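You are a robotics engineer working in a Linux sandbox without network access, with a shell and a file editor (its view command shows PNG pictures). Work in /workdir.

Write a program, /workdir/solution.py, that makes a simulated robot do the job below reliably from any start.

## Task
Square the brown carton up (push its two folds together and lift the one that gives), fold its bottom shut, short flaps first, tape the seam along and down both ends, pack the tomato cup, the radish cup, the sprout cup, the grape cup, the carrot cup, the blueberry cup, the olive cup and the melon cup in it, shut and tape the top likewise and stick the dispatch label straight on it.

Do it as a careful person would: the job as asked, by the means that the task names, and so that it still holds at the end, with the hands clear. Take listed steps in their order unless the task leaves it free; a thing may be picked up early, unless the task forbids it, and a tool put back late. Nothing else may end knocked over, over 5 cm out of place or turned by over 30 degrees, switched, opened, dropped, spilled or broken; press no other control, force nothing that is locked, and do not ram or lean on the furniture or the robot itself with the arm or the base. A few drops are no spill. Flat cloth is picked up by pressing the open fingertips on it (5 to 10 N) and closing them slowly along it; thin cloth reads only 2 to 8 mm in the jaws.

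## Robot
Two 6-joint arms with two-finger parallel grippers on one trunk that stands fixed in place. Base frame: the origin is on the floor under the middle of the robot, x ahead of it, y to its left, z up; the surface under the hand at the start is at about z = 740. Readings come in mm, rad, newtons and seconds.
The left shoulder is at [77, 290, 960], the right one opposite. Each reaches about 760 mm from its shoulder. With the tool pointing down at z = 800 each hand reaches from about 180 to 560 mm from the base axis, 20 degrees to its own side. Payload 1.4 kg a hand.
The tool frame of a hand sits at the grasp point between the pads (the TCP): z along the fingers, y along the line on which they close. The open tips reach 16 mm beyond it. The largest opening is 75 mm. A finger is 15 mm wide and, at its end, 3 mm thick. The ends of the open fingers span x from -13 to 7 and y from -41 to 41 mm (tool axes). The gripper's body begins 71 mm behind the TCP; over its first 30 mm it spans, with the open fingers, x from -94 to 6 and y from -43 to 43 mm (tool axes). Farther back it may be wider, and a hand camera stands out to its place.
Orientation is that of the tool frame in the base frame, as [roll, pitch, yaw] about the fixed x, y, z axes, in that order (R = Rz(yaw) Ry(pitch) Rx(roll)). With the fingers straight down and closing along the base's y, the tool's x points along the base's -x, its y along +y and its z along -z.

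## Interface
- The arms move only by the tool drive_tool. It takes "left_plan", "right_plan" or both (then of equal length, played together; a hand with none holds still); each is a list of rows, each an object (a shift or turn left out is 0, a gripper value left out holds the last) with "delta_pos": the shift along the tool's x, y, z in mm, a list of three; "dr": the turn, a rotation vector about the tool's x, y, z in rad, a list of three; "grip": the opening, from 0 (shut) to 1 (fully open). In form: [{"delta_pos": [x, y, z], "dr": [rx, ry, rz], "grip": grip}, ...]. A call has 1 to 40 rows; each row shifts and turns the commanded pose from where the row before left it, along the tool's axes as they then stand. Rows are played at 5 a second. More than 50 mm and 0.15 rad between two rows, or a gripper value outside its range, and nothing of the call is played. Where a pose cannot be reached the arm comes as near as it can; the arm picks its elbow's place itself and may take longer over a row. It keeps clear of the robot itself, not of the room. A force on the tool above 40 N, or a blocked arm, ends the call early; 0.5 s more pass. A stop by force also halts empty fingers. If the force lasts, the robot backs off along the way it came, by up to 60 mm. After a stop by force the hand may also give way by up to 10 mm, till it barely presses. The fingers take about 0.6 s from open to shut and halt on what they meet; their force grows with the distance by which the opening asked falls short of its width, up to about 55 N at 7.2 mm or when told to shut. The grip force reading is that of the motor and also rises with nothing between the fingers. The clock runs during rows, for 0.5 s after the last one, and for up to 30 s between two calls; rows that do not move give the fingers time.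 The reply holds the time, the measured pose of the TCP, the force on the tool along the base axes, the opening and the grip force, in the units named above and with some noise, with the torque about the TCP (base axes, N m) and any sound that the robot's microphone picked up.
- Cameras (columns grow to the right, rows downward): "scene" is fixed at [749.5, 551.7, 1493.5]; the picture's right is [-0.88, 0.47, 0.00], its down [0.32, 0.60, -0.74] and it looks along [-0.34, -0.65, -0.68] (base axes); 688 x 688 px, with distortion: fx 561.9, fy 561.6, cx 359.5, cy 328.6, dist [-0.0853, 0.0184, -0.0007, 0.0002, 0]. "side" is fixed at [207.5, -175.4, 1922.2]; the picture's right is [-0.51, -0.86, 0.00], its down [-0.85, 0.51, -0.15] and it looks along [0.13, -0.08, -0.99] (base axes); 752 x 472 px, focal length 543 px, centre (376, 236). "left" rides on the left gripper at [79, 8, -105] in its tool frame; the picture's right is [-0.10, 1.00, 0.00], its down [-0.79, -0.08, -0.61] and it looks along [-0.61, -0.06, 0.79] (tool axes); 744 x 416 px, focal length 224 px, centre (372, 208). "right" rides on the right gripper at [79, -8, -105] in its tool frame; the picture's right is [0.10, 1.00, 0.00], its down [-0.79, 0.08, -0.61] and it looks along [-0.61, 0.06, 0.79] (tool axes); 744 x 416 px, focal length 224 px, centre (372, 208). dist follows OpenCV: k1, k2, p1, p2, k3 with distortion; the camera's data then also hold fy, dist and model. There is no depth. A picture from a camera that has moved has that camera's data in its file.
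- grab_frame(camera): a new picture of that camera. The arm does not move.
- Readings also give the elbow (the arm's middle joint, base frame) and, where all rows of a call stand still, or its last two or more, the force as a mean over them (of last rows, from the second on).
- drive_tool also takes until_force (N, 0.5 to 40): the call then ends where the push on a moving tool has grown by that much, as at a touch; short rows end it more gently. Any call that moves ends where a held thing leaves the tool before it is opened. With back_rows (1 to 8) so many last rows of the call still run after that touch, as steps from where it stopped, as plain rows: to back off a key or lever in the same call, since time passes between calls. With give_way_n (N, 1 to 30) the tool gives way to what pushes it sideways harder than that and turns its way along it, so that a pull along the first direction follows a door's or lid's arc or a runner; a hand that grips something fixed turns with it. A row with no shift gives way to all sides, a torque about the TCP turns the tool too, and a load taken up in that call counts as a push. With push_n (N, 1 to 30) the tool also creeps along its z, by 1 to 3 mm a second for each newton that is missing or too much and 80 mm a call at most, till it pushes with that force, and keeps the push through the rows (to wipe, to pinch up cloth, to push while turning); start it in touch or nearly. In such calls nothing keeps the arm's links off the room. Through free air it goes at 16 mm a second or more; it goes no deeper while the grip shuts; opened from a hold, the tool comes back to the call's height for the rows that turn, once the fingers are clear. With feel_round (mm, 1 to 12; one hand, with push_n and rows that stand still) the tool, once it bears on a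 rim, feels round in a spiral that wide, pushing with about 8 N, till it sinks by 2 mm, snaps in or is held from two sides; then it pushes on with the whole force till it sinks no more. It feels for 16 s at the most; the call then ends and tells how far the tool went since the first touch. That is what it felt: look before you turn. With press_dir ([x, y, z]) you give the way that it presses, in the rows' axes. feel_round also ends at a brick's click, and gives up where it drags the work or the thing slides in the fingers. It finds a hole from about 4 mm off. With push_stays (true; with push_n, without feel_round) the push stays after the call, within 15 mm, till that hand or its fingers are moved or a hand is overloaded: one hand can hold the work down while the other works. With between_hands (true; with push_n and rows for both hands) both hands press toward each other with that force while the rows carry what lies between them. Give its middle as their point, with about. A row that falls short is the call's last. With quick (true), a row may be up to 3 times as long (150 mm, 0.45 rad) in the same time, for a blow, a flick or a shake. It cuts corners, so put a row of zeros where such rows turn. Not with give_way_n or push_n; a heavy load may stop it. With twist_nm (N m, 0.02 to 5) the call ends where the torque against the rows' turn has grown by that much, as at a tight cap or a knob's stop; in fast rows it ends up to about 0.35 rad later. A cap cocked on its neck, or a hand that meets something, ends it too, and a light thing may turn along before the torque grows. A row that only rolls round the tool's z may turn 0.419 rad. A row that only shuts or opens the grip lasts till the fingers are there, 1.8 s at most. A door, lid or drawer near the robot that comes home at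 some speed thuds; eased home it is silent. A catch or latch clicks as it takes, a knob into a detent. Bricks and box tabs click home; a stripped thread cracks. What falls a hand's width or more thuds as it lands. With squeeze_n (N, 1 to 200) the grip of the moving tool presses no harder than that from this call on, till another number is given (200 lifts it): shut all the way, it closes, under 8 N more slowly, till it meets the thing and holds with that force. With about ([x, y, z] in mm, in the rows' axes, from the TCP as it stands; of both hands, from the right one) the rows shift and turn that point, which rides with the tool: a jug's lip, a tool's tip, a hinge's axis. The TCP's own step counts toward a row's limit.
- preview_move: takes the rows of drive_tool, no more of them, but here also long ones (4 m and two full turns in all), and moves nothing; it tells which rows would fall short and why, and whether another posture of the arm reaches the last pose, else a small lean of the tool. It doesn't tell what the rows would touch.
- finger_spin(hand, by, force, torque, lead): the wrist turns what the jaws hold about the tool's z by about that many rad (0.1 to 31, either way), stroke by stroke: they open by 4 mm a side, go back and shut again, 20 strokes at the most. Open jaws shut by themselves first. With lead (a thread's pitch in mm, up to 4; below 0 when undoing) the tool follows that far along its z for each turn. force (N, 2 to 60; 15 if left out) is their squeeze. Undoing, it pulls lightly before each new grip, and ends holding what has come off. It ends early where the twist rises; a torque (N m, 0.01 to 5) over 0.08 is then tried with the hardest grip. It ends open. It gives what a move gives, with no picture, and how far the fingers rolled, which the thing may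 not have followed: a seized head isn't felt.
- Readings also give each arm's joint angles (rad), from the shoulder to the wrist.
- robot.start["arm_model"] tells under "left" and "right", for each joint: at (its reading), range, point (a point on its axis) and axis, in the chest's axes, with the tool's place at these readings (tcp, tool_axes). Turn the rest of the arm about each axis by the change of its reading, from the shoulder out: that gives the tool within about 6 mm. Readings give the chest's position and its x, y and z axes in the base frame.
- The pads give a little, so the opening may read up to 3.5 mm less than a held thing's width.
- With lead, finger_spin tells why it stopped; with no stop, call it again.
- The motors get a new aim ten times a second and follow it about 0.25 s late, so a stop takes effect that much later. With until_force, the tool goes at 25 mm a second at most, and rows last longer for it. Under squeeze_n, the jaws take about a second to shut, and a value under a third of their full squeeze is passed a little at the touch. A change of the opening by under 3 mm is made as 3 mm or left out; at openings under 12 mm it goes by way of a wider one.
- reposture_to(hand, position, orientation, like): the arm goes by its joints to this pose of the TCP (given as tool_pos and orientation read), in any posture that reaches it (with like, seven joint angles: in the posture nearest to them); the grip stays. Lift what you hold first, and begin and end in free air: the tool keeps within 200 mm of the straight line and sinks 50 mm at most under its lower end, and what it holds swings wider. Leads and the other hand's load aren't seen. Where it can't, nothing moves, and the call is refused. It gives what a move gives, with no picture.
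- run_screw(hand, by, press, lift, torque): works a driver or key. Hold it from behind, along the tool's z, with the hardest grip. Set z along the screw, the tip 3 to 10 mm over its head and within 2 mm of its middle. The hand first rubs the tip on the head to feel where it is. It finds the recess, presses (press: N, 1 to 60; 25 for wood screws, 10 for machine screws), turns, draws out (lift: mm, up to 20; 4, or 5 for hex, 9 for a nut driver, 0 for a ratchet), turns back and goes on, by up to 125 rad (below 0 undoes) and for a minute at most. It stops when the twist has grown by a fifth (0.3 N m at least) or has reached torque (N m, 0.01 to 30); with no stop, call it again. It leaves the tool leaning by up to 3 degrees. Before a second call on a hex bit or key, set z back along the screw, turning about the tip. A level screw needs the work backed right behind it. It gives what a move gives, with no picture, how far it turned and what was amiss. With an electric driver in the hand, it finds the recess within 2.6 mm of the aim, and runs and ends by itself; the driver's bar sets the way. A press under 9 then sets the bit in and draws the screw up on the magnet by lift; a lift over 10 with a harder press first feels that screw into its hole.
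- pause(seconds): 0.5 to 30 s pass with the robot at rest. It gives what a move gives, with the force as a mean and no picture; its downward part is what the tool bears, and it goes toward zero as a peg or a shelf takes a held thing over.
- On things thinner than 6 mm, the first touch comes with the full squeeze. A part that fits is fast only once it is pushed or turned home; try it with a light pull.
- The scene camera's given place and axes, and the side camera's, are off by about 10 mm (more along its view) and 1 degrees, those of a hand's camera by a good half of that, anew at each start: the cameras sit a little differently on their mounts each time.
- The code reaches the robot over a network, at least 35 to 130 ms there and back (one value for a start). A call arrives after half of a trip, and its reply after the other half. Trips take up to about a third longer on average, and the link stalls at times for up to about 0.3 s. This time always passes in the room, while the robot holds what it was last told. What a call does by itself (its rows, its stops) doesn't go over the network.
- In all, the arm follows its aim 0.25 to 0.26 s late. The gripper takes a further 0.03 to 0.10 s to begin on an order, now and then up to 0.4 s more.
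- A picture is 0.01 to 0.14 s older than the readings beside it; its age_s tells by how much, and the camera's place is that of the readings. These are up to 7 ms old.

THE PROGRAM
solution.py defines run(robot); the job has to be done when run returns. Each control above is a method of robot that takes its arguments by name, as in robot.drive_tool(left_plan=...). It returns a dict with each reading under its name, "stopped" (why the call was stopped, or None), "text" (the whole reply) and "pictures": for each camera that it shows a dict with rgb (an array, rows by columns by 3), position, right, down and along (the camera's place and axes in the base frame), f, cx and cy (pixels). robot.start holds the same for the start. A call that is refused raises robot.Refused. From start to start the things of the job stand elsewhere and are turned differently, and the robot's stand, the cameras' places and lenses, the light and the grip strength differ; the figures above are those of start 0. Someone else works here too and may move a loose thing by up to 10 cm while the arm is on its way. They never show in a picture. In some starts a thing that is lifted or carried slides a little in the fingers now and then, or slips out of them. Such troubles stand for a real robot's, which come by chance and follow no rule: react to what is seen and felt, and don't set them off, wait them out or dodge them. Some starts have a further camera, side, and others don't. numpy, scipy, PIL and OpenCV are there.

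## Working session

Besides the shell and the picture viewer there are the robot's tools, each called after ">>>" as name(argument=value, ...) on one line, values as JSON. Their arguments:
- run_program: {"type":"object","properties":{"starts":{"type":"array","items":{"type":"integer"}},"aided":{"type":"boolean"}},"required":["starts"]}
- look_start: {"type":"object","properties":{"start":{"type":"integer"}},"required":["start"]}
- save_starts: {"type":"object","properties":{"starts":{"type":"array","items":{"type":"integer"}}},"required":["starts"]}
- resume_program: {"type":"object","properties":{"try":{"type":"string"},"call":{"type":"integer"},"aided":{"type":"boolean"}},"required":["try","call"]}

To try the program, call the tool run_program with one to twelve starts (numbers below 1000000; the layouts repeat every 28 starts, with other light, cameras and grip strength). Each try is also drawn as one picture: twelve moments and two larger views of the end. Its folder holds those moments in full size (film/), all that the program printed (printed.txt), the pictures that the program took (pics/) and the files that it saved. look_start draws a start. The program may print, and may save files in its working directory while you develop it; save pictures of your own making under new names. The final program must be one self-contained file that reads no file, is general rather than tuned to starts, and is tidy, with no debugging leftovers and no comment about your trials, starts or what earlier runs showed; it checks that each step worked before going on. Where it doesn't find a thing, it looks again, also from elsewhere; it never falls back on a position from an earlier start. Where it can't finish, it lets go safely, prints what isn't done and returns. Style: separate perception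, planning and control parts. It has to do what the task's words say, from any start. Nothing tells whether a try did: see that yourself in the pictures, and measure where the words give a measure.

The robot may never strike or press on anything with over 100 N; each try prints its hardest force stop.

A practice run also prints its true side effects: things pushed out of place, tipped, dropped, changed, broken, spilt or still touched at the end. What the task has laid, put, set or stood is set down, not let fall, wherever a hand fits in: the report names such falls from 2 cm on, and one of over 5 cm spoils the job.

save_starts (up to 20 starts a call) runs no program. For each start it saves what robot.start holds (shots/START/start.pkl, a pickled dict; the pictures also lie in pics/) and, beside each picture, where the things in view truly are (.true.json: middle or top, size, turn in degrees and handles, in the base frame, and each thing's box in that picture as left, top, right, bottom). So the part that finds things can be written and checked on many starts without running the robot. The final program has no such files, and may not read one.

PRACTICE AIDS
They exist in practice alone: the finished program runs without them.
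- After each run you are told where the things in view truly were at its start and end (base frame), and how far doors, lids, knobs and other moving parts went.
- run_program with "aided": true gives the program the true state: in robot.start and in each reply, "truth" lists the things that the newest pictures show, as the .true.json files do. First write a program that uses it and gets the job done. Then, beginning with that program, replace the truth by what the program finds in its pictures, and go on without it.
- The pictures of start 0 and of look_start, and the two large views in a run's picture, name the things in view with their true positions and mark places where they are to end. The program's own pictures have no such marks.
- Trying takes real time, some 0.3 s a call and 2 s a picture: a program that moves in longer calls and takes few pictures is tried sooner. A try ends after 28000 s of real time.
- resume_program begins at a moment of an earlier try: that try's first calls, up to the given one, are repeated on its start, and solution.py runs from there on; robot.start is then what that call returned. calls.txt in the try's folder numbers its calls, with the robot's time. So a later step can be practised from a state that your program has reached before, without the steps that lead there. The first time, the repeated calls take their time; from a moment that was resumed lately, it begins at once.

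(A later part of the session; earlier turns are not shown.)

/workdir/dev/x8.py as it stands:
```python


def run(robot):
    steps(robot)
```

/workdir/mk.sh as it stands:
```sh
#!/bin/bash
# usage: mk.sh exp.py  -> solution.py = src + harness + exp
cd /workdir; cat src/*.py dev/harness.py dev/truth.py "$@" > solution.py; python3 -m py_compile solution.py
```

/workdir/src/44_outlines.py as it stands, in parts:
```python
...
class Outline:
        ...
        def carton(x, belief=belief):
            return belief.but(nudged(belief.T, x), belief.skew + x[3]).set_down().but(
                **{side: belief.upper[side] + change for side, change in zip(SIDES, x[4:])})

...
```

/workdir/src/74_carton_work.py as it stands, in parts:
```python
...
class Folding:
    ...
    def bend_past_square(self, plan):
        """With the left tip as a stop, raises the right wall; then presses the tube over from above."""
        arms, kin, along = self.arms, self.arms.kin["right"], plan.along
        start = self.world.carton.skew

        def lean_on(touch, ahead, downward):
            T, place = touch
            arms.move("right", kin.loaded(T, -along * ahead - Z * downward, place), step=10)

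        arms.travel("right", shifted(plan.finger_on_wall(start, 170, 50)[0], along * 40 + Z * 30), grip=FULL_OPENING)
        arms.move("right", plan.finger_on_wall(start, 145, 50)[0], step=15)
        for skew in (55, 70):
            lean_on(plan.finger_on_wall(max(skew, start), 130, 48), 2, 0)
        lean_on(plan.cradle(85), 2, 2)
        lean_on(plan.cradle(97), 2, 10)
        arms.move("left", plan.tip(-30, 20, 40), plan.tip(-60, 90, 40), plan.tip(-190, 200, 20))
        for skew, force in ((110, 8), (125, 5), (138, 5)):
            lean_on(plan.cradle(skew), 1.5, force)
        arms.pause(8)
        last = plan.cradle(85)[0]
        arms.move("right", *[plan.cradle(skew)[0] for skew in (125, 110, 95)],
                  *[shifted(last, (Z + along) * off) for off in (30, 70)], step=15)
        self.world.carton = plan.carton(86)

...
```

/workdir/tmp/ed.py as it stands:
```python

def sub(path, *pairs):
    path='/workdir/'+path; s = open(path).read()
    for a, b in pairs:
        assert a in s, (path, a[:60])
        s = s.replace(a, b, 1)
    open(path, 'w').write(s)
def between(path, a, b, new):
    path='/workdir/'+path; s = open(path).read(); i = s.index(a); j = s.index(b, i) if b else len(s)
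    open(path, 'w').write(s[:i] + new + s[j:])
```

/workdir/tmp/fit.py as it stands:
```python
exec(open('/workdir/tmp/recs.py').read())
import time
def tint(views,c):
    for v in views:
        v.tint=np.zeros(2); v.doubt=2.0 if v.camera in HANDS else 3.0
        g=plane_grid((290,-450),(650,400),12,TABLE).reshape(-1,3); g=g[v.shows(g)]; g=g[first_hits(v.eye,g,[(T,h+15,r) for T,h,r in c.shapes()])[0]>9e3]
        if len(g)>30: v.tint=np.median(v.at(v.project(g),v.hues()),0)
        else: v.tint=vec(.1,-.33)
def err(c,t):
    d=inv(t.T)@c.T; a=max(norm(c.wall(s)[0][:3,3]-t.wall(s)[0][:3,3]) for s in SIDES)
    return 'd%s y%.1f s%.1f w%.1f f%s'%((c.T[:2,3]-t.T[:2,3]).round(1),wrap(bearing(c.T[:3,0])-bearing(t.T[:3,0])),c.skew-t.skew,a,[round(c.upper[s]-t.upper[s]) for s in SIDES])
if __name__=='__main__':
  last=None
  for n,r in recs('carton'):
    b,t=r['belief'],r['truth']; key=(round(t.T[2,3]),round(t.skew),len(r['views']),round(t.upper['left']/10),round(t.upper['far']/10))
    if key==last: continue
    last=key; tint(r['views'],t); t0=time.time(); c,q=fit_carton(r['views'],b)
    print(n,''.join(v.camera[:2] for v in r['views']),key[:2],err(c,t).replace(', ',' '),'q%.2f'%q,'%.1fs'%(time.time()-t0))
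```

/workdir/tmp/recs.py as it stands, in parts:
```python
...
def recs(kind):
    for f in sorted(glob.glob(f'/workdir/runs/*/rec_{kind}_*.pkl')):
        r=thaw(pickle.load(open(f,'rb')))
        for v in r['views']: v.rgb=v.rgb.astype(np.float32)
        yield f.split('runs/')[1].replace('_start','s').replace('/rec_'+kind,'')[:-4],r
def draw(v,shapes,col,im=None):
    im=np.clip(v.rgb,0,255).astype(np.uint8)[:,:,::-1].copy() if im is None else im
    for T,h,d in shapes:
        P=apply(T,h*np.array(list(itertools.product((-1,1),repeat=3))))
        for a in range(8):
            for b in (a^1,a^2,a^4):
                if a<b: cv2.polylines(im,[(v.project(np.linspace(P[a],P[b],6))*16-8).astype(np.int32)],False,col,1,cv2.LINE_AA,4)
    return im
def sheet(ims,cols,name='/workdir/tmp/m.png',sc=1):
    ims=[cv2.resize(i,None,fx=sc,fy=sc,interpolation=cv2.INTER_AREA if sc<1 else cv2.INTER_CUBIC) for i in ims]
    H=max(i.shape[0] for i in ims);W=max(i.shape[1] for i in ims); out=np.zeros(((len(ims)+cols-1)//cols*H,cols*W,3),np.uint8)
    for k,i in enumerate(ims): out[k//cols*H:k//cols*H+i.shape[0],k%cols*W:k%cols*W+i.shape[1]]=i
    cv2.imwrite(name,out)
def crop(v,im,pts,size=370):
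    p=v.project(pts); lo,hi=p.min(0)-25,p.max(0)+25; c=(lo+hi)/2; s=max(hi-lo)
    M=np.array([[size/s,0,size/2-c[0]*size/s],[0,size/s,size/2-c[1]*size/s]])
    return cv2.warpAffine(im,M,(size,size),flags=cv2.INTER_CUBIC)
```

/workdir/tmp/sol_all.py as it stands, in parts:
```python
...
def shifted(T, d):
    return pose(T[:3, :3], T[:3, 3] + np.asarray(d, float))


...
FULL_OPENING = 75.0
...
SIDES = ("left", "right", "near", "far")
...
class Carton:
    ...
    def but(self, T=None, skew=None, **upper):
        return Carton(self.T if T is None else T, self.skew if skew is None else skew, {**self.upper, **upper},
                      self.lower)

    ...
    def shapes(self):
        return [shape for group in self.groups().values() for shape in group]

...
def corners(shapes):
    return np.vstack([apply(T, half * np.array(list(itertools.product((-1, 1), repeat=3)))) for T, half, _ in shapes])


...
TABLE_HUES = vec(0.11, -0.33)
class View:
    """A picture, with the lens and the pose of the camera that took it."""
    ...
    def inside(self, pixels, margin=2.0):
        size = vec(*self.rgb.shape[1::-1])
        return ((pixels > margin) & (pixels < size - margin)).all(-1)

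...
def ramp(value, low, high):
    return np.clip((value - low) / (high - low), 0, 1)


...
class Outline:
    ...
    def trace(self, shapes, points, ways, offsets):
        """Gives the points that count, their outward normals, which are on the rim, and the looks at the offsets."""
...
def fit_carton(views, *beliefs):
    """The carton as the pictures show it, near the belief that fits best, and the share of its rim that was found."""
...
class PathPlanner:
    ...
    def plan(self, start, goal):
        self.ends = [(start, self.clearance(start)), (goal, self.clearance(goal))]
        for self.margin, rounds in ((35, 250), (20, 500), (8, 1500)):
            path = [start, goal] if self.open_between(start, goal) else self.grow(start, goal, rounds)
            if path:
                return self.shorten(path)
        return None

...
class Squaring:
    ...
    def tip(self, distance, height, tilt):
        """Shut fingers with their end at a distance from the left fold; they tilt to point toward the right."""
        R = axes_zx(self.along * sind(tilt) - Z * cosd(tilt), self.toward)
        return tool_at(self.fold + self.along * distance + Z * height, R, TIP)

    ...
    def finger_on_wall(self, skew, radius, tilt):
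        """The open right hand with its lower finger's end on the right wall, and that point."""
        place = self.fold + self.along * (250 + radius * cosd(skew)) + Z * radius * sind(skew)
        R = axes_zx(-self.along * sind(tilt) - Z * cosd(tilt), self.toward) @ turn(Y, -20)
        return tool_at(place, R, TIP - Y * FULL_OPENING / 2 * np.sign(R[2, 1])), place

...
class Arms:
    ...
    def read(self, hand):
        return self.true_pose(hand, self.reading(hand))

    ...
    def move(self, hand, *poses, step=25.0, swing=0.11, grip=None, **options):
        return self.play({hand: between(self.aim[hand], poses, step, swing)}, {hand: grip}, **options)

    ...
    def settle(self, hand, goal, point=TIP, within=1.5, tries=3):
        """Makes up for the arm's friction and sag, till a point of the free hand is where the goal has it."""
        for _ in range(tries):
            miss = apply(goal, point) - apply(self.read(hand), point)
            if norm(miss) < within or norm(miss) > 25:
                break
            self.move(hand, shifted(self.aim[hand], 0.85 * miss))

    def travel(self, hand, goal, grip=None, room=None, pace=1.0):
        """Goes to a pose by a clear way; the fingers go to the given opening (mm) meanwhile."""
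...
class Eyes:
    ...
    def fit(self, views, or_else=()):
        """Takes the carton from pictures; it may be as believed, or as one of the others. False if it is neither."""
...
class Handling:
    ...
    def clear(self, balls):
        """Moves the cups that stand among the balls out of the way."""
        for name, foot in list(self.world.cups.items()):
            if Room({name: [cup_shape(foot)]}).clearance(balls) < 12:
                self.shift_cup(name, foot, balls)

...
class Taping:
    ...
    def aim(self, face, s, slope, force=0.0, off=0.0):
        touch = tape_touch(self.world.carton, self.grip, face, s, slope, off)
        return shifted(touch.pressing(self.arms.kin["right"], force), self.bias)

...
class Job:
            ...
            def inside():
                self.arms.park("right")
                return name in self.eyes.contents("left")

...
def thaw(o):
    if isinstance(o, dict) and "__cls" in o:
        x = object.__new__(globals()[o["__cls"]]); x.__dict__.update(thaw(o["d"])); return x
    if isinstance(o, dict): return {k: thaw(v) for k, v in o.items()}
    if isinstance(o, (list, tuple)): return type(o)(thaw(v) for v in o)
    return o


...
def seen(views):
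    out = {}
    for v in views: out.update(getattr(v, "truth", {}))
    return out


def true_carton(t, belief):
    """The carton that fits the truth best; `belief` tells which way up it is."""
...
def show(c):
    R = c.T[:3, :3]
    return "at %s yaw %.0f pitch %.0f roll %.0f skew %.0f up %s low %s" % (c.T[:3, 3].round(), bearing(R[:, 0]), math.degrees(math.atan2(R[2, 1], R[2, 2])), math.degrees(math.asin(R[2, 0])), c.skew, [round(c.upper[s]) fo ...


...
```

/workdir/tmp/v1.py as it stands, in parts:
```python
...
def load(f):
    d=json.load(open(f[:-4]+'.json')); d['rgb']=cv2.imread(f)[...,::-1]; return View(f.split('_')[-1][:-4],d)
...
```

View /workdir/runs/096_start0/film.png

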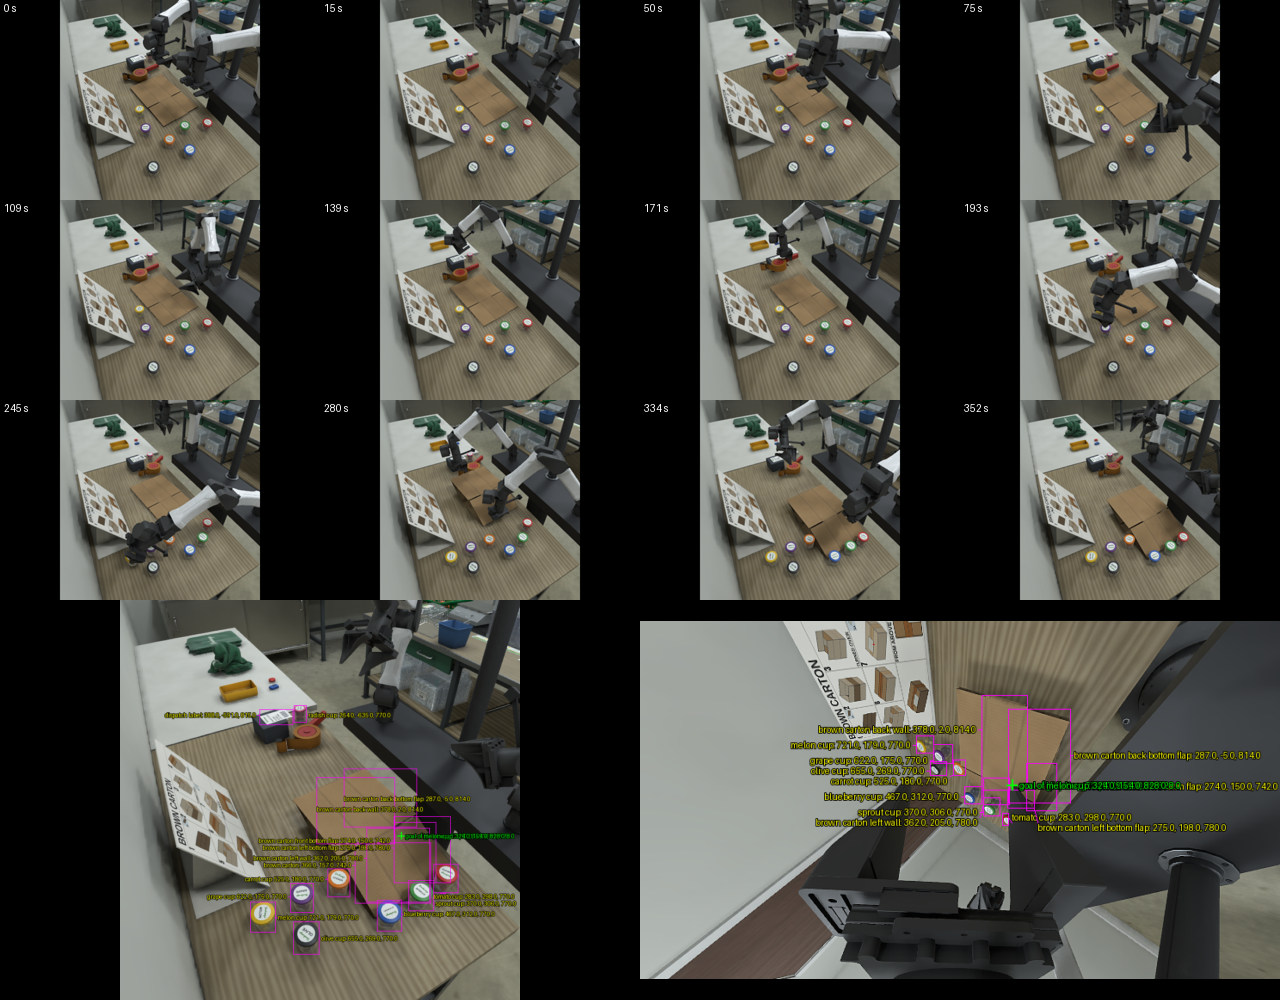

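```bash
cd /workdir; sed -n '1,/^def carry_path/p' src/54*.py; cat tmp/dryall.txt
```

```text
# ========================================== planning: squaring and turning the carton

class Squaring:
    """The hands' poses, and their pushes, that open the flat carton into a tube and bend it past square."""

    def __init__(self, carton, site):
        self.along, self.toward = unit(flat(carton.T[:3, 0])), unit(flat(carton.T[:3, 2]))
        self.fold = flat(carton.T[:3, 3]) + Z * TABLE - self.along * (HALF_LENGTH + HALF_WIDTH * cosd(carton.skew))
        self.slide = float(np.clip((site[:3, 3] - self.fold) @ self.along - HALF_LENGTH, 0, 170))

    def tip(self, distance, height, tilt):
        """Shut fingers with their end at a distance from the left fold; they tilt to point toward the right."""
        R = axes_zx(self.along * sind(tilt) - Z * cosd(tilt), self.toward)
        return tool_at(self.fold + self.along * distance + Z * height, R, TIP)

    def beside_folds(self, height):
        return self.tip(-13, height, 5), self.tip(435, height, -5)

    def pop(self):
        """Both tips and the force between them, while the right fold is pushed in and lifted."""
        return [(self.tip(-3 + inward, 3, 8), self.tip(423 - 1.3 * inward, height, -8), force)
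                for inward, height, force in ((0, 3, 5), (6, 10, 15), (6, 15, 28), (6, 45, 28))]

    def rise(self, skew, force):
        """Both tips and their force with the right wall pushed up to this angle."""
        shift = self.slide * np.interp(skew, [30, 45, 90], [0, 0.12, 1]) if force else self.slide
        radius, pressing = 170 if skew < 35 and force else 158, skew < 50 and force
        tilt = np.interp(skew, [30, 45, 60, 75, 90, 105], [8, 10, 20, 25, 35, 40]) if force else 40
        return (self.tip(shift, 3 if pressing else 12, tilt),
                self.tip(shift + 250 + radius * cosd(skew), radius * sind(skew), -15 if force else -12 - skew / 4), force)

    def finger_on_wall(self, skew, radius, tilt):
        """The open right hand with its lower finger's end on the right wall, and that point."""
        place = self.fold + self.along * (250 + radius * cosd(skew)) + Z * radius * sind(skew)
        R = axes_zx(-self.along * sind(tilt) - Z * cosd(tilt), self.toward) @ turn(Y, -20)
        return tool_at(place, R, TIP - Y * FULL_OPENING / 2 * np.sign(R[2, 1])), place

    def cradle(self, skew):
        """The open right hand astride the upper right edge."""
        tilt = min(45.0, (180 - skew) * 0.45)
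        return self.finger_on_wall(skew, 170 - FULL_OPENING * sind(tilt) / sind(skew), tilt)

    def carton(self, skew, shift=0.0):
        return lying_carton(self.fold + self.along * shift, self.along, skew)


def carry_path(carton, goal, count, lift):
```

```bash
cd /workdir; python3 - <<'E'
exec(open('/workdir/tmp/ed.py').read())
sub('src/74_carton_work.py',('''        arms.travel("right", shifted(plan.finger_on_wall(start, 170, 50)[0], along * 40 + Z * 30), grip=FULL_OPENING)
''','''        arms.travel("left", plan.tip(-25, 60, 40), grip=0)
        arms.move("left", plan.tip(-12, 14, 40), step=15)
        arms.settle("left", plan.tip(-12, 14, 40))
        arms.move("left", shifted(arms.aim["left"], along * 10 - Z * 2))
        arms.travel("right", shifted(plan.finger_on_wall(start, 170, 50)[0], along * 40 + Z * 30), grip=FULL_OPENING)
'''))
E
./mk.sh dev/x8.py; cat tmp/dryall.txt; ls tmp/dry_*.txt | wc -l
```

```text
27
```

>>> resume_program(try="096_start0", call=82, aided=true)

```text
start 0: the program ran to its end; ended at 538 s after 202 calls; force stops 0; side effects: none; picture: runs/097_start0/film.png
truly, at the start (base frame, mm): brown carton middle [383.0, -72.0, 742.0], turned -83.0 degrees; tomato cup middle [296.0, 189.0, 770.0], turned -66.0 degrees; brown carton inside top [341.0, -78.0, 828.0], turned -83.0 degrees; radish cup middle [264.0, -635.0, 770.0], turned -117.0 degrees; sprout cup middle [413.0, 146.0, 770.0], turned 91.0 degrees; grape cup middle [600.0, 62.0, 770.0], turned -28.0 degrees; carrot cup middle [525.0, 180.0, 770.0], turned 127.0 degrees; blueberry cup middle [469.0, 275.0, 770.0], turned 0.0 degrees; olive cup middle [655.0, 269.0, 770.0], turned -64.0 degrees; melon cup middle [579.0, -77.0, 770.0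], turned 51.0 degrees; dispatch label middle [388.0, -591.0, 815.0], turned -86.0 degrees; brown carton back bottom flap middle [314.0, -252.0, 752.0], turned to 0.0 degrees (shut 90.0, open 0.0); brown carton back wall middle [405.0, -241.0, 752.0], turned to 178.0 degrees (shut 90.0, open 0.0); brown carton front bottom flap middle [292.0, -84.0, 742.0], turned to 0.0 degrees (shut 90.0, open 0.0); brown carton back top flap middle [495.0, -229.0, 752.0], turned to 0.0 degrees (shut 90.0, open 0.0); brown carton left bottom flap middle [291.0, -44.0, 749.0], turned to 0.0 degrees (shut 90.0, open 0.0)
truly, at the end (base frame, mm): brown carton middle [317.0, -93.0, 874.0], turned -84.0 degrees; tomato cup middle [296.0, 189.0, 770.0], turned -66.0 degrees; brown carton inside top [403.0, -85.0, 916.0], turned -84.0 degrees; radish cup middle [264.0, -635.0, 770.0], turned -117.0 degrees; sprout cup middle [373.0, 249.0, 770.0], turned 105.0 degrees; grape cup middle [622.0, 177.0, 770.0], turned -17.0 degrees; carrot cup middle [525.0, 180.0, 770.0], turned 127.0 degrees; blueberry cup middle [469.0, 275.0, 770.0], turned 0.0 degrees; olive cup middle [655.0, 269.0, 770.0], turned -64.0 degrees; melon cup middle [722.0, 178.0, 770.0], turned 66.0 degrees; dispatch label middle [388.0, -591.0, 815.0], turned -86.0 degrees; brown carton left bottom flap middle [396.0, 2.0, 914.0], turned to 95.0 degrees (shut 90.0, open 0.0); brown carton left wall middle [391.0, 45.0, 874.0], turned to 92.1 degrees (shut 90.0, open 0.0); brown carton front bottom flap middle [316.0, -93.0, 965.0], turned to -1.3 degrees (shut 90.0, open 0.0); brown carton right bottom flap middle [409.0, -165.0, 915.0], turned to 93.9 degrees (shut 90.0, open 0.0); brown carton back bottom flap middle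 [490.0, -70.0, 965.0], turned to -1.4 degrees (shut 90.0, open 0.0)
truly, parts that move: brown carton back bottom flap turns from 90 (shut) to 0 (open) degrees: 0 at the start, -9.9 to 9.8 on the way, -1.4 at the end; brown carton back wall turns from 90 (shut) to 0 (open) degrees: 178 at the start, 45 to 178 on the way, 87.9 at the end; brown carton front bottom flap turns from 90 (shut) to 0 (open) degrees: 0 at the start, -3.2 to 0.5 on the way, -1.3 at the end; brown carton back top flap turns from 90 (shut) to 0 (open) degrees: 0 at the start, 0 to 0 on the way, 0 at the end; brown carton left bottom flap turns from 90 (shut) to 0 (open) degrees: 0 at the start, 0 to 155.9 on the way, 95 at the end; brown carton left wall turns from 90 (shut) to 0 (open) degrees: 2 at the start, 2 to 118.1 on the way, 92.1 at the end; brown carton left top flap turns from 90 (shut) to 0 (open) degrees: 0 at the start, 0 to 2.4 on the way, 1.2 at the end; brown carton front top flap turns from 90 (shut) to 0 (open) degrees: 0 at the start, 0 to 0.1 on the way, 0.1 at the end
[square_up 184] [stand_up 198] FAILED in seal_bottom call 284 the short flaps do not stay down
```

```bash
cd /workdir; cat > tr.sh <<'E'
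#!/bin/bash
# tr.sh RUN FROM TO [grep -v pattern]: trace lines between two calls
R=$(ls -d /workdir/runs/$1* | head -1)
awk -v a=$2 -v b=$3 '/^ *[0-9]+ +[0-9]+\.[0-9] /{n=$1} n>=a&&n<=b' $R/trace.txt | grep -v "${4:-^ *find_lids\| look \|hand_view\|park\|view_from}" | sed 's/  */ /g;s/\[ /[/g' | cut -c1-${W:-170}
E
chmod +x tr.sh; ./tr.sh 097 195 290 "find_lids\| look \|hand_view\|park\|view_from\|press_through\|File\|\^\^" | head -40; cat tmp/dryall.txt
```

```text
 fit_carton 0.91 at [403. -79. 874.] yaw -87 pitch 0 roll 0 skew 86 up [1, 2, 0, 3] low [0, 0, 0, 0]
 true at [401. -77. 874.] yaw -87 pitch -0 roll -0 skew 86 up [0, 0, 0, 1] low [0, 0, 0, 0]
 ===== seal_bottom
199 388.2 hook_short_fla:2399 L[375 65 1016] e[-2 -1 0] a1 F[1 1 2] o56.4 
200 393.9 hook_short_fla:2399 R[423 -225 1018] e[0 -1 2] a1 F[1 1 2] o55.9 
213 423.2 crease_short_f:2407 L[384 -8 931] e[-1 0 -3] a1 F[-4 2 -4] o13.9 R[408 -151 935] e[1 -1 0] a1 F[1 1 1] o13.9 
214 424.9 crease_short_f:2408 L[382 62 1021] e[1 0 -3] a0 F[7 -3 3] o13.9 R[409 -222 1025] e[-1 -2 0] a0 F[-6 1 -4] o13.9 
 fit_carton 0.82 at [405. -82. 874.] yaw -85 pitch 0 roll 0 skew 93 up [93, 93, -3, 2] low [0, 0, 0, 0]
 true at [402. -82. 874.] yaw -84 pitch -0 roll 0 skew 92 up [95, 94, -1, -1] low [1, 0, 0, 0]
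 fit_carton 0.81 at [404. -78. 874.] yaw -85 pitch 0 roll 0 skew 93 up [45, 50, -3, 2] low [0, 0, 0, 0]
 true at [403. -82. 874.] yaw -84 pitch -0 roll -0 skew 92 up [95, 50, -1, -1] low [1, 0, 0, 0]
227 437.4 hook_short_fla:2399 L[364 61 1017] e[-2 -1 1] a1 F[0 0 2] o55.9 
228 442.8 hook_short_fla:2399 R[437 -220 1017] e[0 -1 1] a1 F[-8 2 -3] o55.9 
241 472.4 crease_short_f:2407 L[388 -9 931] e[-1 0 -4] a1 F[5 -4 1] o13.9 R[406 -150 935] e[1 0 1] a1 F[-6 1 -2] o13.9 
242 474.2 crease_short_f:2408 L[383 60 1021] e[1 -1 -3] a0 F[0 -1 -3] o13.9 R[410 -205 1010] e[-2 15 -15] a1 F[-2 1 -1] o13.9 right hand out of reach, approached as far a
246 480.9 anchor right
 fit_carton 0.84 at [405. -81. 874.] yaw -85 pitch 0 roll 0 skew 93 up [46, 50, -2, 1] low [0, 0, 0, 0]
 true at [403. -82. 874.] yaw -84 pitch 0 roll 0 skew 92 up [95, 94, -1, -1] low [0, 0, 0, 0]
 fit_carton 0.81 at [405. -82. 874.] yaw -85 pitch 0 roll 0 skew 93 up [53, 50, -3, 2] low [0, 0, 0, 0]
 true at [403. -82. 874.] yaw -84 pitch 0 roll 0 skew 92 up [95, 50, -1, -1] low [0, 0, 0, 0]
256 487.0 hook_short_fla:2399 L[364 58 1016] e[-3 -1 0] a0 F[0 1 3] o55.7 
257 492.5 hook_short_fla:2399 R[438 -224 1016] e[0 -1 0] a1 F[2 1 1] o55.7 
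270 522.0 crease_short_f:2407 L[389 -13 931] e[-1 0 -3] a0 F[7 -4 1] o13.7 R[407 -154 935] e[1 -1 0] a1 F[-5 0 -2] o13.9 
271 523.7 crease_short_f:2408 L[384 57 1022] e[1 -1 -2] a0 F[1 -1 -2] o13.7 R[411 -208 1009] e[-2 15 -16] a1 F[0 0 1] o13.9 right hand out of reach, approached as far as 
275 534.9 anchor right
 fit_carton 0.85 at [407. -82. 874.] yaw -85 pitch 0 roll 0 skew 93 up [51, 50, -3, 1] low [0, 0, 0, 0]
 true at [403. -82. 874.] yaw -84 pitch 0 roll 0 skew 92 up [95, 94, -1, -1] low [0, 0, 0, 0]
 fit_carton 0.85 at [406. -81. 874.] yaw -85 pitch 0 roll 0 skew 93 up [51, 58, -3, 1] low [0, 0, 0, 0]
 true at [403. -81. 874.] yaw -84 pitch 0 roll 0 skew 92 up [95, 94, -1, -1] low [0, 0, 0, 0]
 Traceback (most recent call last):
 try: getattr(job, name)()
 self.insist(lambda: self.folding.crease_short_flaps(148),
 lambda: min(self.flaps(*HANDS, left=45, right=45)[side] for side in HANDS) > 82, "the short flaps do not stay down")
 raise Trouble(failure)
<run_path>.Trouble: the short flaps do not stay down

0: 10       1 Trouble: something is in the right arm's way;  t=1129
1: 0       3 Trouble: something is in the left arm's way; FAILED in stand_up call 140 the carton does not turn as it should t=182
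2: 0       3 Trouble: something is in the right arm's way; FAILED in stand_up call 114 the carton does not turn as it should t=144
3: 0  FAILED in survey call 2 no part of the table is in reach of both hands t=7
4: 5       3 Trouble: a pose is out of the right arm's reach; FAILED in square_up call 121 the carton does not stay square t=124
5: 0       3 Trouble: there is no way to move the carrot cup; FAILED in square_up call 52 the carton does not open t=64
6: 0   t=1169
7: 0       1 Trouble: something is in the right arm's way;  t=1094
8: 5       3 Trouble: a pose is out of the right arm's reach; FAILED in square_up call 95 the carton does not stay square t=97
9: 2       1 Trouble: something is in the right arm's way;  t=1108
10: 4       3 Trouble: there is no way to move the melon cup; FAILED in pack call 456 the melon cup is not in the carton t=748
11: 1   t=1134
12: 0       1 Trouble: something is in the right arm's way;  t=1113
13: 0       3 Trouble: something is in the left arm's way; FAILED in stand_up call 127 the carton does not turn as it should t=162
14: 0   t=1149
15: 0       3 Trouble: something is in the left arm's way; FAILED in stand_up call 114 the carton does not turn as it should t=147
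16: 0       3 Trouble: something is in the left arm's way; FAILED in stand_up call 140 the carton does not turn as it should t=174
17: 0   t=1100
18: 0       3 Trouble: a pose is out of the right arm's reach; FAILED in square_up call 70 the carton does not open t=58
19: 4   t=1191
20: 5       3 Trouble: a pose is out of the right arm's reach; FAILED in square_up call 95 the carton does not stay square t=97
21: 0   t=1118
22: 0       1 Trouble: something is in the right arm's way;  t=1060
23: 0       3 Trouble: something is in the left arm's way; FAILED in stand_up call 140 the carton does not turn as it should t=183
24: 0       3 Trouble: a pose is out of the right arm's reach; FAILED in square_up call 70 the carton does not open t=58
25: 0       3 Trouble: something is in the left arm's way; FAILED in stand_up call 114 the carton does not turn as it should t=151
26: 0       3 Trouble: there is no way to move the melon cup; FAILED in square_up call 78 the carton does not open t=89
27: 4   t=1167
```

```bash
cd /workdir; sed -n '/^def first_hits/,$p' src/44*.py; cat tmp/off.py
```

```text
def first_hits(eye, points, shapes):
    """For the rays from an eye through points: how far off the first box is, and the normal of that face."""
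    axes, halves = np.array([T[:3, :3] for T, _, _ in shapes]), np.array([half for _, half, _ in shapes])[:, None]
    start = np.einsum("sj,sjk->sk", eye - np.array([T[:3, 3] for T, _, _ in shapes]), axes)[:, None]
    way = (points - eye) / np.linalg.norm(points - eye, axis=1, keepdims=True) @ axes + 1e-9
    near, far = (-np.sign(way) * halves - start) / way, (np.sign(way) * halves - start) / way
    depths = np.where((near.max(2) < far.min(2)) & (near.max(2) > 0), near.max(2), 1e4)
    first = depths.argmin(0)
    return depths.min(0), axes[first, :, near[first, np.arange(len(points))].argmax(1)]


def edge_points(shapes):
    """Points along the longer edges of boxes, and the ways that the edges run there."""
    points, ways = [], []
    for T, half, _ in shapes:
        for axis in np.flatnonzero(half > 8):
            steps = np.linspace(-1, 1, 2 * max(2, int(half[axis] / 7)) + 1)[1::2]
            local = np.array([np.insert(corner, axis, 0) for corner in itertools.product((-1.0, 1.0), repeat=2)])
            points.append(apply(T, (local[:, None] + steps[:, None] * np.eye(3)[axis]).reshape(-1, 3) * half))
            ways.append(np.tile(T[:3, axis], (len(points[-1]), 1)))
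    return np.vstack(points), np.vstack(ways)


class Outline:
    """The edges of some boxes that a picture shows, and how much it looks like an edge beside each of them."""

    def __init__(self, view, material):
        self.view = view
        self.images = np.dstack([material(view), np.log(view.rgb.sum(2) + 20)]).astype(np.float32)

    def trace(self, shapes, points, ways, offsets):
        """Gives the points that count, their outward normals, which are on the rim, and the looks at the offsets."""
        view = self.view
        rays = points - view.eye
        distances, across = np.linalg.norm(rays, axis=1), np.cross(ways, rays)
        slants = np.linalg.norm(across, axis=1)
        keep = np.flatnonzero(view.shows(points, 4) & (slants > 0.3 * distances))
        keep = keep[first_hits(view.eye, points[keep], [(T, half - 0.4, r) for T, half, r in shapes])[0] > distances[keep] - 2]
        points, ways, across = points[keep], ways[keep], across[keep] / slants[keep, None]
        depths, normals = zip(*[first_hits(view.eye, points + across * off, shapes) for off in (-5, -0.8, 0.8, 5)])
        hit = np.array(depths) < 1e4
        ahead, behind = hit[1] & ~hit[2] & ~hit[3], hit[2] & ~hit[1] & ~hit[0]
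        inner = hit[0] & hit[3] & ((np.abs((normals[0] * normals[3]).sum(1)) < 0.9) | (np.abs(depths[0] - depths[3]) > 40))
        across[behind] *= -1
        rim, counts = ahead | behind, ahead | behind | inner
        if not counts.any():
            return keep[counts], across[counts], rim[counts], np.zeros((0, len(offsets)))
        lines = points[counts, None] + across[counts, None] * offsets[:, None]
        pixels = [view.project(lines + ways[counts, None] * off) for off in (-4, -2, 0, 2, 4)]
        profiles = np.mean([view.at(p, self.images) for p in pixels], axis=0)
        blur = max(1.5, 1.2 * np.median(distances[keep]) / view.focal[0])
        slopes = gaussian_filter1d(profiles, 0.6 * blur / (offsets[1] - offsets[0]), axis=1, order=1) * 2.5 * blur / (offsets[1] - offsets[0])
        stuff, light = np.clip(-slopes[..., 0], 0, 1), ramp(np.abs(slopes[..., 1]), 0.06, 0.6)
        looks = np.where(rim[counts, None], stuff * (0.7 + 0.3 * light) + 0.08 * light, 0.4 * light)
        return keep[counts], across[counts], rim[counts], looks * view.inside(pixels[2])


def fit_shapes(outlines, model, spread, reaches=(36, 20, 10, 7)):
    """Finds the parameters, near 0, with which a model's boxes match the pictures. Also gives the share of the rim
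    that was found. Each picture may be a little off as a whole."""
    size = len(spread)
    spread = np.concatenate([spread] + [[outline.view.doubt] * 2 for outline in outlines])
    x = np.zeros(len(spread))
    for reach in reaches:
        shapes, offsets, before = model(x[:size]), np.linspace(-reach - 5, reach + 5, 61), x
        points, ways = edge_points(shapes)
        moves = np.array([edge_points(model(x[:size] + 0.1 * e))[0] - points for e in np.eye(size)]) / 0.1
        J, rims, looks = [], [], []
        for k, outline in enumerate(outlines):
            keep, normals, rim, look = outline.trace(shapes, points, ways, offsets)
            rows = np.zeros((len(keep), len(x)))
            rows[:, :size] = np.einsum("pnk,nk->np", moves[:, keep], normals)
            rows[:, size + 2 * k:size + 2 * k + 2] = normals @ outline.view.T[:3, :2]
            J, rims, looks = J + [rows], rims + [rim], looks + [look]
        J, rims, looks = np.vstack(J), np.concatenate(rims), np.vstack(looks)
        base = J[:, :size] @ before[:size]
        for scale in np.geomspace(reach / 2, max(1.5, reach / 5), 8):
            near = np.exp(-0.5 * ((offsets - (J @ x - base)[:, None]) / scale) ** 2) * looks ** 2
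            best = near.max(1)
            targets = base + near @ offsets / (near.sum(1) + 1e-9)
            weights = best / (best + 0.1) / max(4.0, scale) ** 2
            x = np.linalg.solve(J.T * weights @ J + np.diag(spread ** -2.0), J.T @ (weights * targets))
    found = (looks * (np.abs(offsets - (J @ x - base)[:, None]) < 3)).max(1, initial=0) > 0.25
    return x[:size], float((found & rims).sum() / (rims.sum() + 5))


def nudged(T, x):
    """A pose, shifted over the table by x[0] and x[1] and turned by x[2]."""
    return pose(turn(Z, x[2]) @ T[:3, :3], T[:3, 3] + vec(x[0], x[1], 0))


def fit_carton(views, *beliefs):
    """The carton as the pictures show it, near the belief that fits best, and the share of its rim that was found."""
    outlines, fits = [Outline(view, cardboard) for view in views], []
    for belief in beliefs:
        def carton(x, belief=belief):
            return belief.but(nudged(belief.T, x), belief.skew + x[3]).set_down().but(
                **{side: belief.upper[side] + change for side, change in zip(SIDES, x[4:])})

        flaps = [12.0 if 10 < belief.upper[side] < 85 else 3.0 for side in SIDES]
        x, share = fit_shapes(outlines, lambda x: carton(x).shapes(), vec(25, 25, 6, 10 if belief.skew > 5 else 0.3, *flaps))
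        fits.append((carton(x), share))
    return max(fits, key=lambda fit: fit[1])
import sys,pickle,glob,os,numpy as np
sys.path.insert(0,'/workdir/tmp')
src=''.join(open(f).read() for f in sorted(glob.glob('/workdir/src/*.py')))+open('/workdir/dev/harness.py').read()+open('/workdir/dev/truth.py').read()
exec(compile(src,'src','exec'),globals())
from lay import truth
def load_ck(run,call=None):
    fs=sorted(glob.glob(f'/workdir/runs/{str(run).zfill(3)}*/ck_{call or "*"}_*.pkl')); ck=pickle.load(open(fs[0],'rb')); return revive(ck,type('S',(),dict(truth={},start={}))()),ck
def load_views(run,name='views.pkl'):
    return [thaw(v) for v in pickle.load(open(glob.glob(f'/workdir/runs/{str(run).zfill(3)}*/{name}')[0],'rb'))]
```

```bash
cd /workdir; ls runs/097_start0/pics | sed -n '1,3p;60,64p'; ./tr.sh 097 214 226 "find_lids\|fit_\|true\|view" | cut -c1-50 | tr '\n' ';'; cat >> tmp/recs.py <<'E'
from PIL import Image
def looks(run,a=0,b=9999,cams=None):
    """views of a run, with .world and .truth"""
    R=glob.glob(f'/workdir/runs/{str(run).zfill(3)}*')[0] if '/' not in str(run) else run; out=[]
    with open(R+'/looks.pkl','rb') as f:
        while True:
            try: r=pickle.load(f)
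            except EOFError: break
            if not a<=r['view']['call']<=b or (cams and r['view']['camera'] not in cams): continue
            r=thaw(r); v=object.__new__(View); v.__dict__.update(r['view']); v.world=r['world']
            out.append(v)
    first=getattr(looks,'first',{}).get(R)
    if first is None:
        calls=[l for l in open(R+'/calls.txt')]; first=0
    pics=sorted(glob.glob(R+'/pics/*.png'))
    return out,pics
E
head -3 runs/097_start0/calls.txt; tail -2 runs/097_start0/calls.txt; ls runs/097_start0/pics | tail -4; cat runs/097_start0/pics/$(ls runs/097_start0/pics | tail -2 | head -1) | head -c 300
```

```text
102_side.json
102_side.png
106_left.json
253_scene.png
254_side.json
254_side.png
256_left.json
256_left.png
214 424.9 crease_short_f:2408 L[382 62 1021] e[1 0;216 427.9 look left rbf=93 rw=92 fbf=-1 bbf=-1 lbf;218 431.5 look right lbf=95 lw=92 fbf=-1 bbf=-1 lt;219 431.5 look scene lbf=95 lw=92 fbf=-1 bbf=-1 lt;220 431.5 look side lbf=95 lw=92 fbf=-1 bbf=-1 ltf;222 434.0 look left lbf=95 lw=92 fbf=-1 bbf=-1 ltf;224 435.1 look right lbf=95 lw=92 fbf=-1 bbf=-1 lt;225 435.1 look scene lbf=95 lw=92 fbf=-1 bbf=-1 lt;226 435.1 look side lbf=95 lw=92 fbf=-1 bbf=-1 ltf;1 4.0 s drive_tool
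2 7.6 s drive_tool
3 7.7 s grab_frame
283 538.1 s grab_frame
284 538.1 s grab_frame
319_scene.json
319_scene.png
320_side.json
320_side.png
{"position": [207.5, -175.4, 1922.2], "right": [-0.5127, -0.8586, 0.0], "down": [-0.849, 0.507, -0.1485], "along": [0.1275, -0.0761, -0.9889], "f": 543.3, "cx": 376.0, "cy": 236.0, "age_s": 0.066}
```

```bash
cd /workdir; python3 - <<'E'
s=open('tmp/recs.py').read(); s=s[:s.index('def looks(')]+'''def looks(run,a=0,b=9999,cams=None):
    """views of a run, with .world and .truth"""
    R=glob.glob(f'/workdir/runs/{str(run).zfill(3)}*')[0]; rs=[]; out=[]
    with open(R+'/looks.pkl','rb') as f:
        while True:
            try: rs.append(pickle.load(f))
            except EOFError: break
    pics=sorted(glob.glob(R+'/pics/*.png'),key=lambda p:int(os.path.basename(p).split('_')[0]))[-len(rs):]
    for r,p in zip(rs,pics):
        if not a<=r['view']['call']<=b or (cams and r['view']['camera'] not in cams): continue
        r=thaw(r); v=object.__new__(View); v.__dict__.update(r['view']); v.world=r['world']; assert v.camera in p,(p,v.camera)
        v.rgb=np.asarray(Image.open(p).convert('RGB'),np.float32); v.rgb*=200/max(float(np.percentile(v.rgb[::4,::4],98)),5.0); out.append(v)
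    return out
'''
open('tmp/recs.py','w').write(s)
E
cat > tmp/a.py <<'E'
exec(open('/workdir/tmp/recs.py').read())
vs=looks(97,222,226); c=vs[0].world.carton
ims=[]
for b in (c,c.but(left=45,right=45)):
    f,sh=fit_carton(vs,b); print(show(f),sh)
    ims+=[crop(v,draw(v,f.shapes(),(0,255,0)),corners(c.shapes()),330) for v in vs]
ims+=[crop(v,draw(v,[],0),corners(c.shapes()),330) for v in vs]
sheet(ims,4)
E
python3 tmp/a.py
```

```text
at [405. -78. 874.] yaw -85 pitch 0 roll 0 skew 93 up [94, 94, -3, 2] low [0, 0, 0, 0] 0.8
at [404. -78. 874.] yaw -85 pitch 0 roll 0 skew 93 up [45, 50, -3, 2] low [0, 0, 0, 0] 0.8085106382978723
```

View /workdir/tmp/m.png

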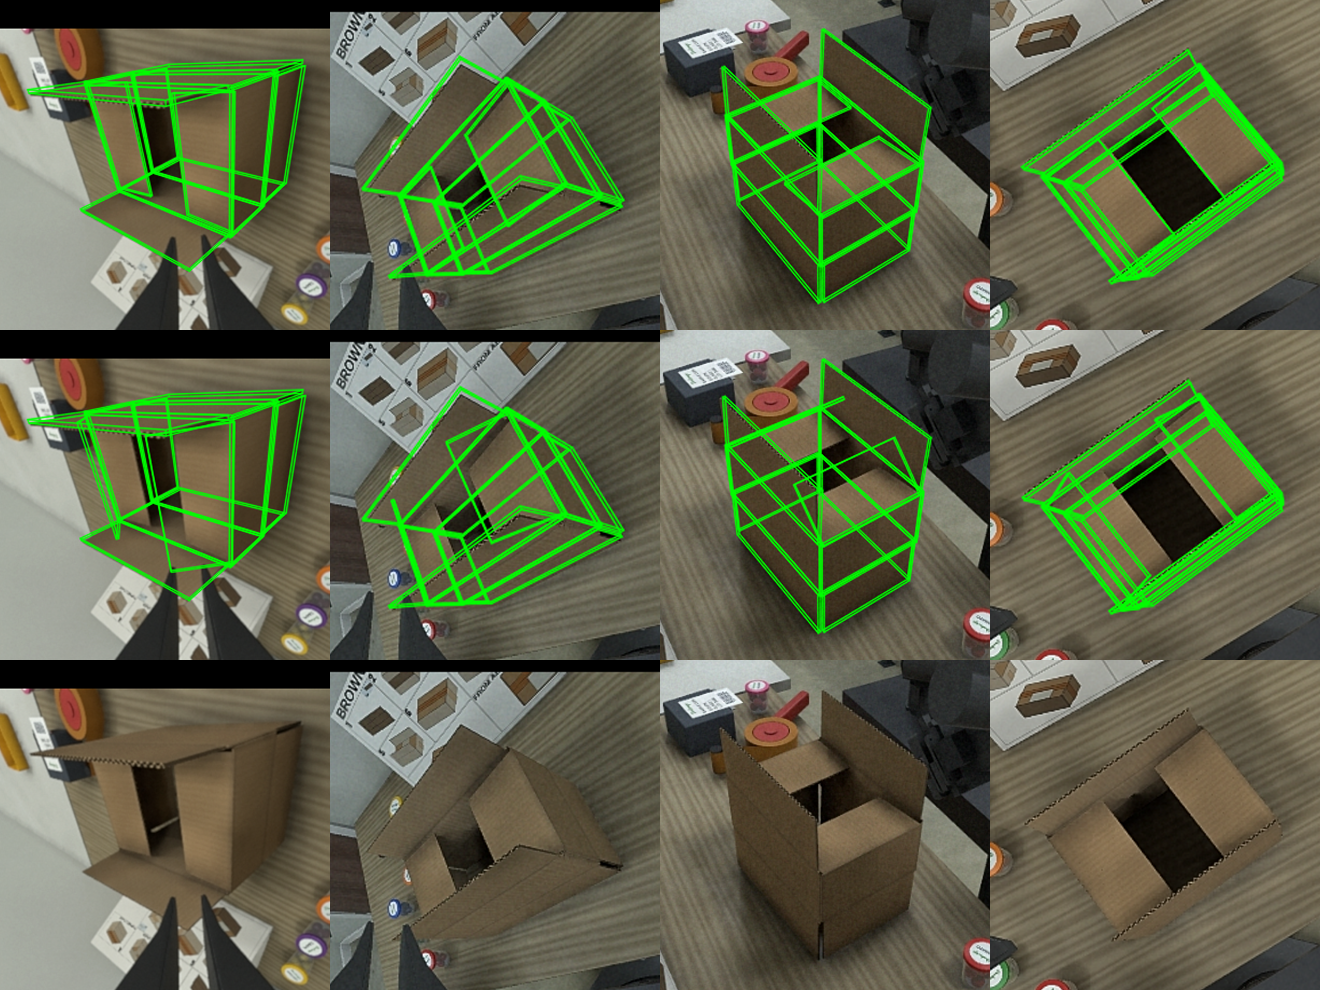

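```bash
cd /workdir; grep -n "fit_shapes\|\.trace(" src/*.py | cut -c1-170; python3 - <<'E'
exec(open('/workdir/tmp/ed.py').read())
sub('src/44_outlines.py',
('''        """Gives the points that count, their outward normals, which are on the rim, and the looks at the offsets."""''',
 '''        """Gives the points that count, their outward normals, which are on the rim, and at the offsets how much it
        looks like such an edge, and like any edge."""'''),
("rim[counts], np.zeros((0, len(offsets)))","rim[counts], np.zeros((0, len(offsets), 2))"),
("rim[counts], looks * view.inside(pixels[2])","rim[counts], np.dstack([looks, np.maximum(looks, 0.4 * light)]) * view.inside(pixels[2])[..., None]"),
('''Also gives the share of the rim
    that was found. Each picture may be a little off as a whole."""''','''Also gives the share of the rim
    that was found, and by how much the edges found outweigh those missed. Each picture may be a little off as a whole."""'''),
("** 2) * looks ** 2","** 2) * looks[..., 0] ** 2"),
('''    found = (looks * (np.abs(offsets - (J @ x - base)[:, None]) < 3)).max(1, initial=0) > 0.25
    return x[:size], float((found & rims).sum() / (rims.sum() + 5))''',
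'''    found, edgy = (looks * (np.abs(offsets - (J @ x - base)[:, None]) < 3)[..., None]).max(1, initial=0).T
    return x[:size], float(((found > 0.25) & rims).sum() / (rims.sum() + 5)), float((ramp(edgy, 0.03, 0.25) - 0.5).sum())'''),
("        x, share = fit_shapes(outlines, lambda x: carton","        x, share, evidence = fit_shapes(outlines, lambda x: carton"),
("        fits.append((carton(x), share))\n    return max(fits, key=lambda fit: fit[1])","        fits.append((evidence, carton(x), share))\n    return max(fits, key=lambda fit: fit[0])[1:]"))
E
cat > tmp/a.py <<'E'
exec(open('/workdir/tmp/recs.py').read())
ev=[]; _fs=fit_shapes
def fit_shapes(*a,**k):
    r=_fs(*a,**k); ev.append(r[2]); return r
def test(n,vs,c):
    alts={}
    u=c.upper
    if u['near']>70 and u['far']>70: alts={'long55':c.but(near=55,far=55),'near55':c.but(near=55)}
    elif u['left']>75: alts={'s45':c.but(left=45,right=45),'s65':c.but(left=65,right=65,far=15),'l55':c.but(left=55)}
    elif u['left']>40: alts={'s20':c.but(left=20,right=20),'s90':c.but(left=90,right=90)}
    else: return
    ev.clear(); f,sh=fit_carton(vs,c); s=f'{n} {[v.camera[:2] for v in vs]} true {[round(u[k]) for k in SIDES]} fit {[round(f.upper[k]) for k in SIDES]} {ev[0]:.0f} |'
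    for k,b in alts.items():
        f,sh=fit_carton(vs,b); s+=f' {[round(f.upper[k]) for k in SIDES]} {ev[-1]-ev[0]:.0f}'
    print(s.replace("'","").replace(', ',','))
for a in (216,222,244):
    vs=looks(97,a,a+5); test(a,vs[-4:],true_carton(seen(vs),vs[0].world.carton)); test(a,[v for v in vs[-4:] if v.camera!='side'],true_carton(seen(vs),vs[0].world.carton))
k=0
for n,r in recs('carton'):
    if max(r['truth'].upper.values())>40: test(n,[v for v in r['views'] if v.camera!='side'],r['truth'])
E
python3 tmp/a.py | head -40
```

```text
src/10_geometry.py:120:    c = (np.trace(A[:3, :3].T @ B[:3, :3]) - 1) / 2
src/44_outlines.py:92:def fit_shapes(outlines, model, spread, reaches=(36, 20, 10, 7)):
src/44_outlines.py:104:            keep, normals, rim, look = outline.trace(shapes, points, ways, offsets)
src/44_outlines.py:135:        x, share = fit_shapes(outlines, lambda x: carton(x).shapes(), vec(25, 25, 6, 10 if belief.skew > 5 else 0.3, *flaps))
src/46_finding.py:68:    x, share = fit_shapes([Outline(view, red_plastic) for view in views], lambda x: red_parts(nudged(G, x)),
src/46_finding.py:78:    x, share = fit_shapes([Outline(view, white_paper) for view in views], lambda x: feeder_shapes(nudged(L, x))[1:],
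src/46_finding.py:137:    x, share = fit_shapes([Outline(view, white_paper) for view in views], lambda x: [box(nudged(L, x), [*LABEL_HALF, 0.5])],
216 [le,ri,sc,si] true [95,94,-1,-1] fit [95,94,-3,1] 302 | [45,49,-3,2] -126 [94,93,-3,2] -0 [45,94,-3,1] -49
216 [le,ri,sc] true [95,94,-1,-1] fit [95,94,-2,1] 266 | [44,55,-2,1] -84 [94,93,-2,2] 0 [46,94,-2,1] -31
222 [le,ri,sc,si] true [95,93,-1,-1] fit [94,94,-3,2] 307 | [45,48,-3,2] -115 [94,93,-3,2] -1 [45,94,-3,2] -51
222 [le,ri,sc] true [95,93,-1,-1] fit [94,94,-2,2] 273 | [44,56,-2,2] -85 [94,93,-2,2] -0 [46,94,-2,2] -32
244 [le,ri,sc,si] true [95,94,-1,-1] fit [95,95,-2,1] 282 | [46,50,-2,1] -117 [95,94,-2,1] 0 [47,95,-2,1] -53
244 [le,ri,sc] true [95,94,-1,-1] fit [95,95,-2,1] 246 | [46,50,-2,1] -74 [95,94,-2,1] 0 [46,95,-2,1] -36Traceback (most recent call last):
  File "/workdir/tmp/a.py", line 20, in <module>
    if max(r['truth'].upper.values())>40: test(n,[v for v in r['views'] if v.camera!='side'],r['truth'])
                                          ~~~~^^^^^^^^^^^^^^^^^^^^^^^^^^^^^^^^^^^^^^^^^^^^^^^^^^^^^^^^^^
  File "/workdir/tmp/a.py", line 12, in test
    ev.clear(); f,sh=fit_carton(vs,c); s=f'{n} {[v.camera[:2] for v in vs]} true {[round(u[k]) for k in SIDES]} fit {[round(f.upper[k]) for k in SIDES]} {ev[0]:.0f} |'
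                     ~~~~~~~~~~^^^^^^
  File "src", line 967, in fit_carton
  File "src", line 901, in __init__
  File "src", line 844, in cardboard
  File "src", line 591, in hues
AttributeError: 'View' object has no attribute 'tint'
```

```bash
cd /workdir; sed -i 's/x, share = fit_shapes/x, share, _ = fit_shapes/' src/46_finding.py; grep -n "tint\|doubt" tmp/fit.py | head -5; cat >> tmp/recs.py <<'E'
View.tint=TABLE_HUES; View.doubt=2.0; View.robot=np.zeros((0,4))
E
sed -i 's/^for a in (216,222,244):/for a in ():/' tmp/a.py; python3 tmp/a.py 2>&1| awk 'NR%2' | head -24
```

```text
3:def tint(views,c):
5:        v.tint=np.zeros(2); v.doubt=2.0 if v.camera in HANDS else 3.0
7:        if len(g)>30: v.tint=np.median(v.at(v.project(g),v.hues()),0)
8:        else: v.tint=vec(.1,-.33)
17:    last=key; tint(r['views'],t); t0=time.time(); c,q=fit_carton(r['views'],b)
075s11_167 [le,ri,sc] true [98,93,-1,-2] fit [97,93,-2,-1] 229 | [47,52,-2,-1] -102 [97,93,-2,0] 0 [64,93,-2,-1] -42
077s11_193 [ri,sc] true [97,93,90,89] fit [97,93,91,89] 86 | [97,94,85,69] -14 [97,93,82,89] -7
081s11_272 [le,ri,sc] true [97,93,90,90] fit [97,93,88,90] 169 | [97,93,83,85] -12 [97,93,83,90] -5
086s11_633 [sc] true [78,88,0,21] fit [77,88,0,19] 38 | [47,45,0,19] -7 [66,65,0,19] -7 [56,89,0,19] -7
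088s11_604 [sc] true [65,64,0,0] fit [64,64,1,1] 13 | [34,20,1,1] -1 [90,90,1,1] -1
089s11_613 [sc] true [66,64,0,0] fit [68,64,1,1] 24 | [28,20,1,1] 6 [90,90,1,1] -2
089s11_669 [ri,sc] true [90,88,90,90] fit [90,88,91,89] 86 | [90,88,65,66] -27 [90,88,63,89] -7
092s11_757 [le,sc] true [90,90,90,90] fit [90,90,90,90] 92 | [90,90,53,46] -53 [90,90,54,90] -32
```

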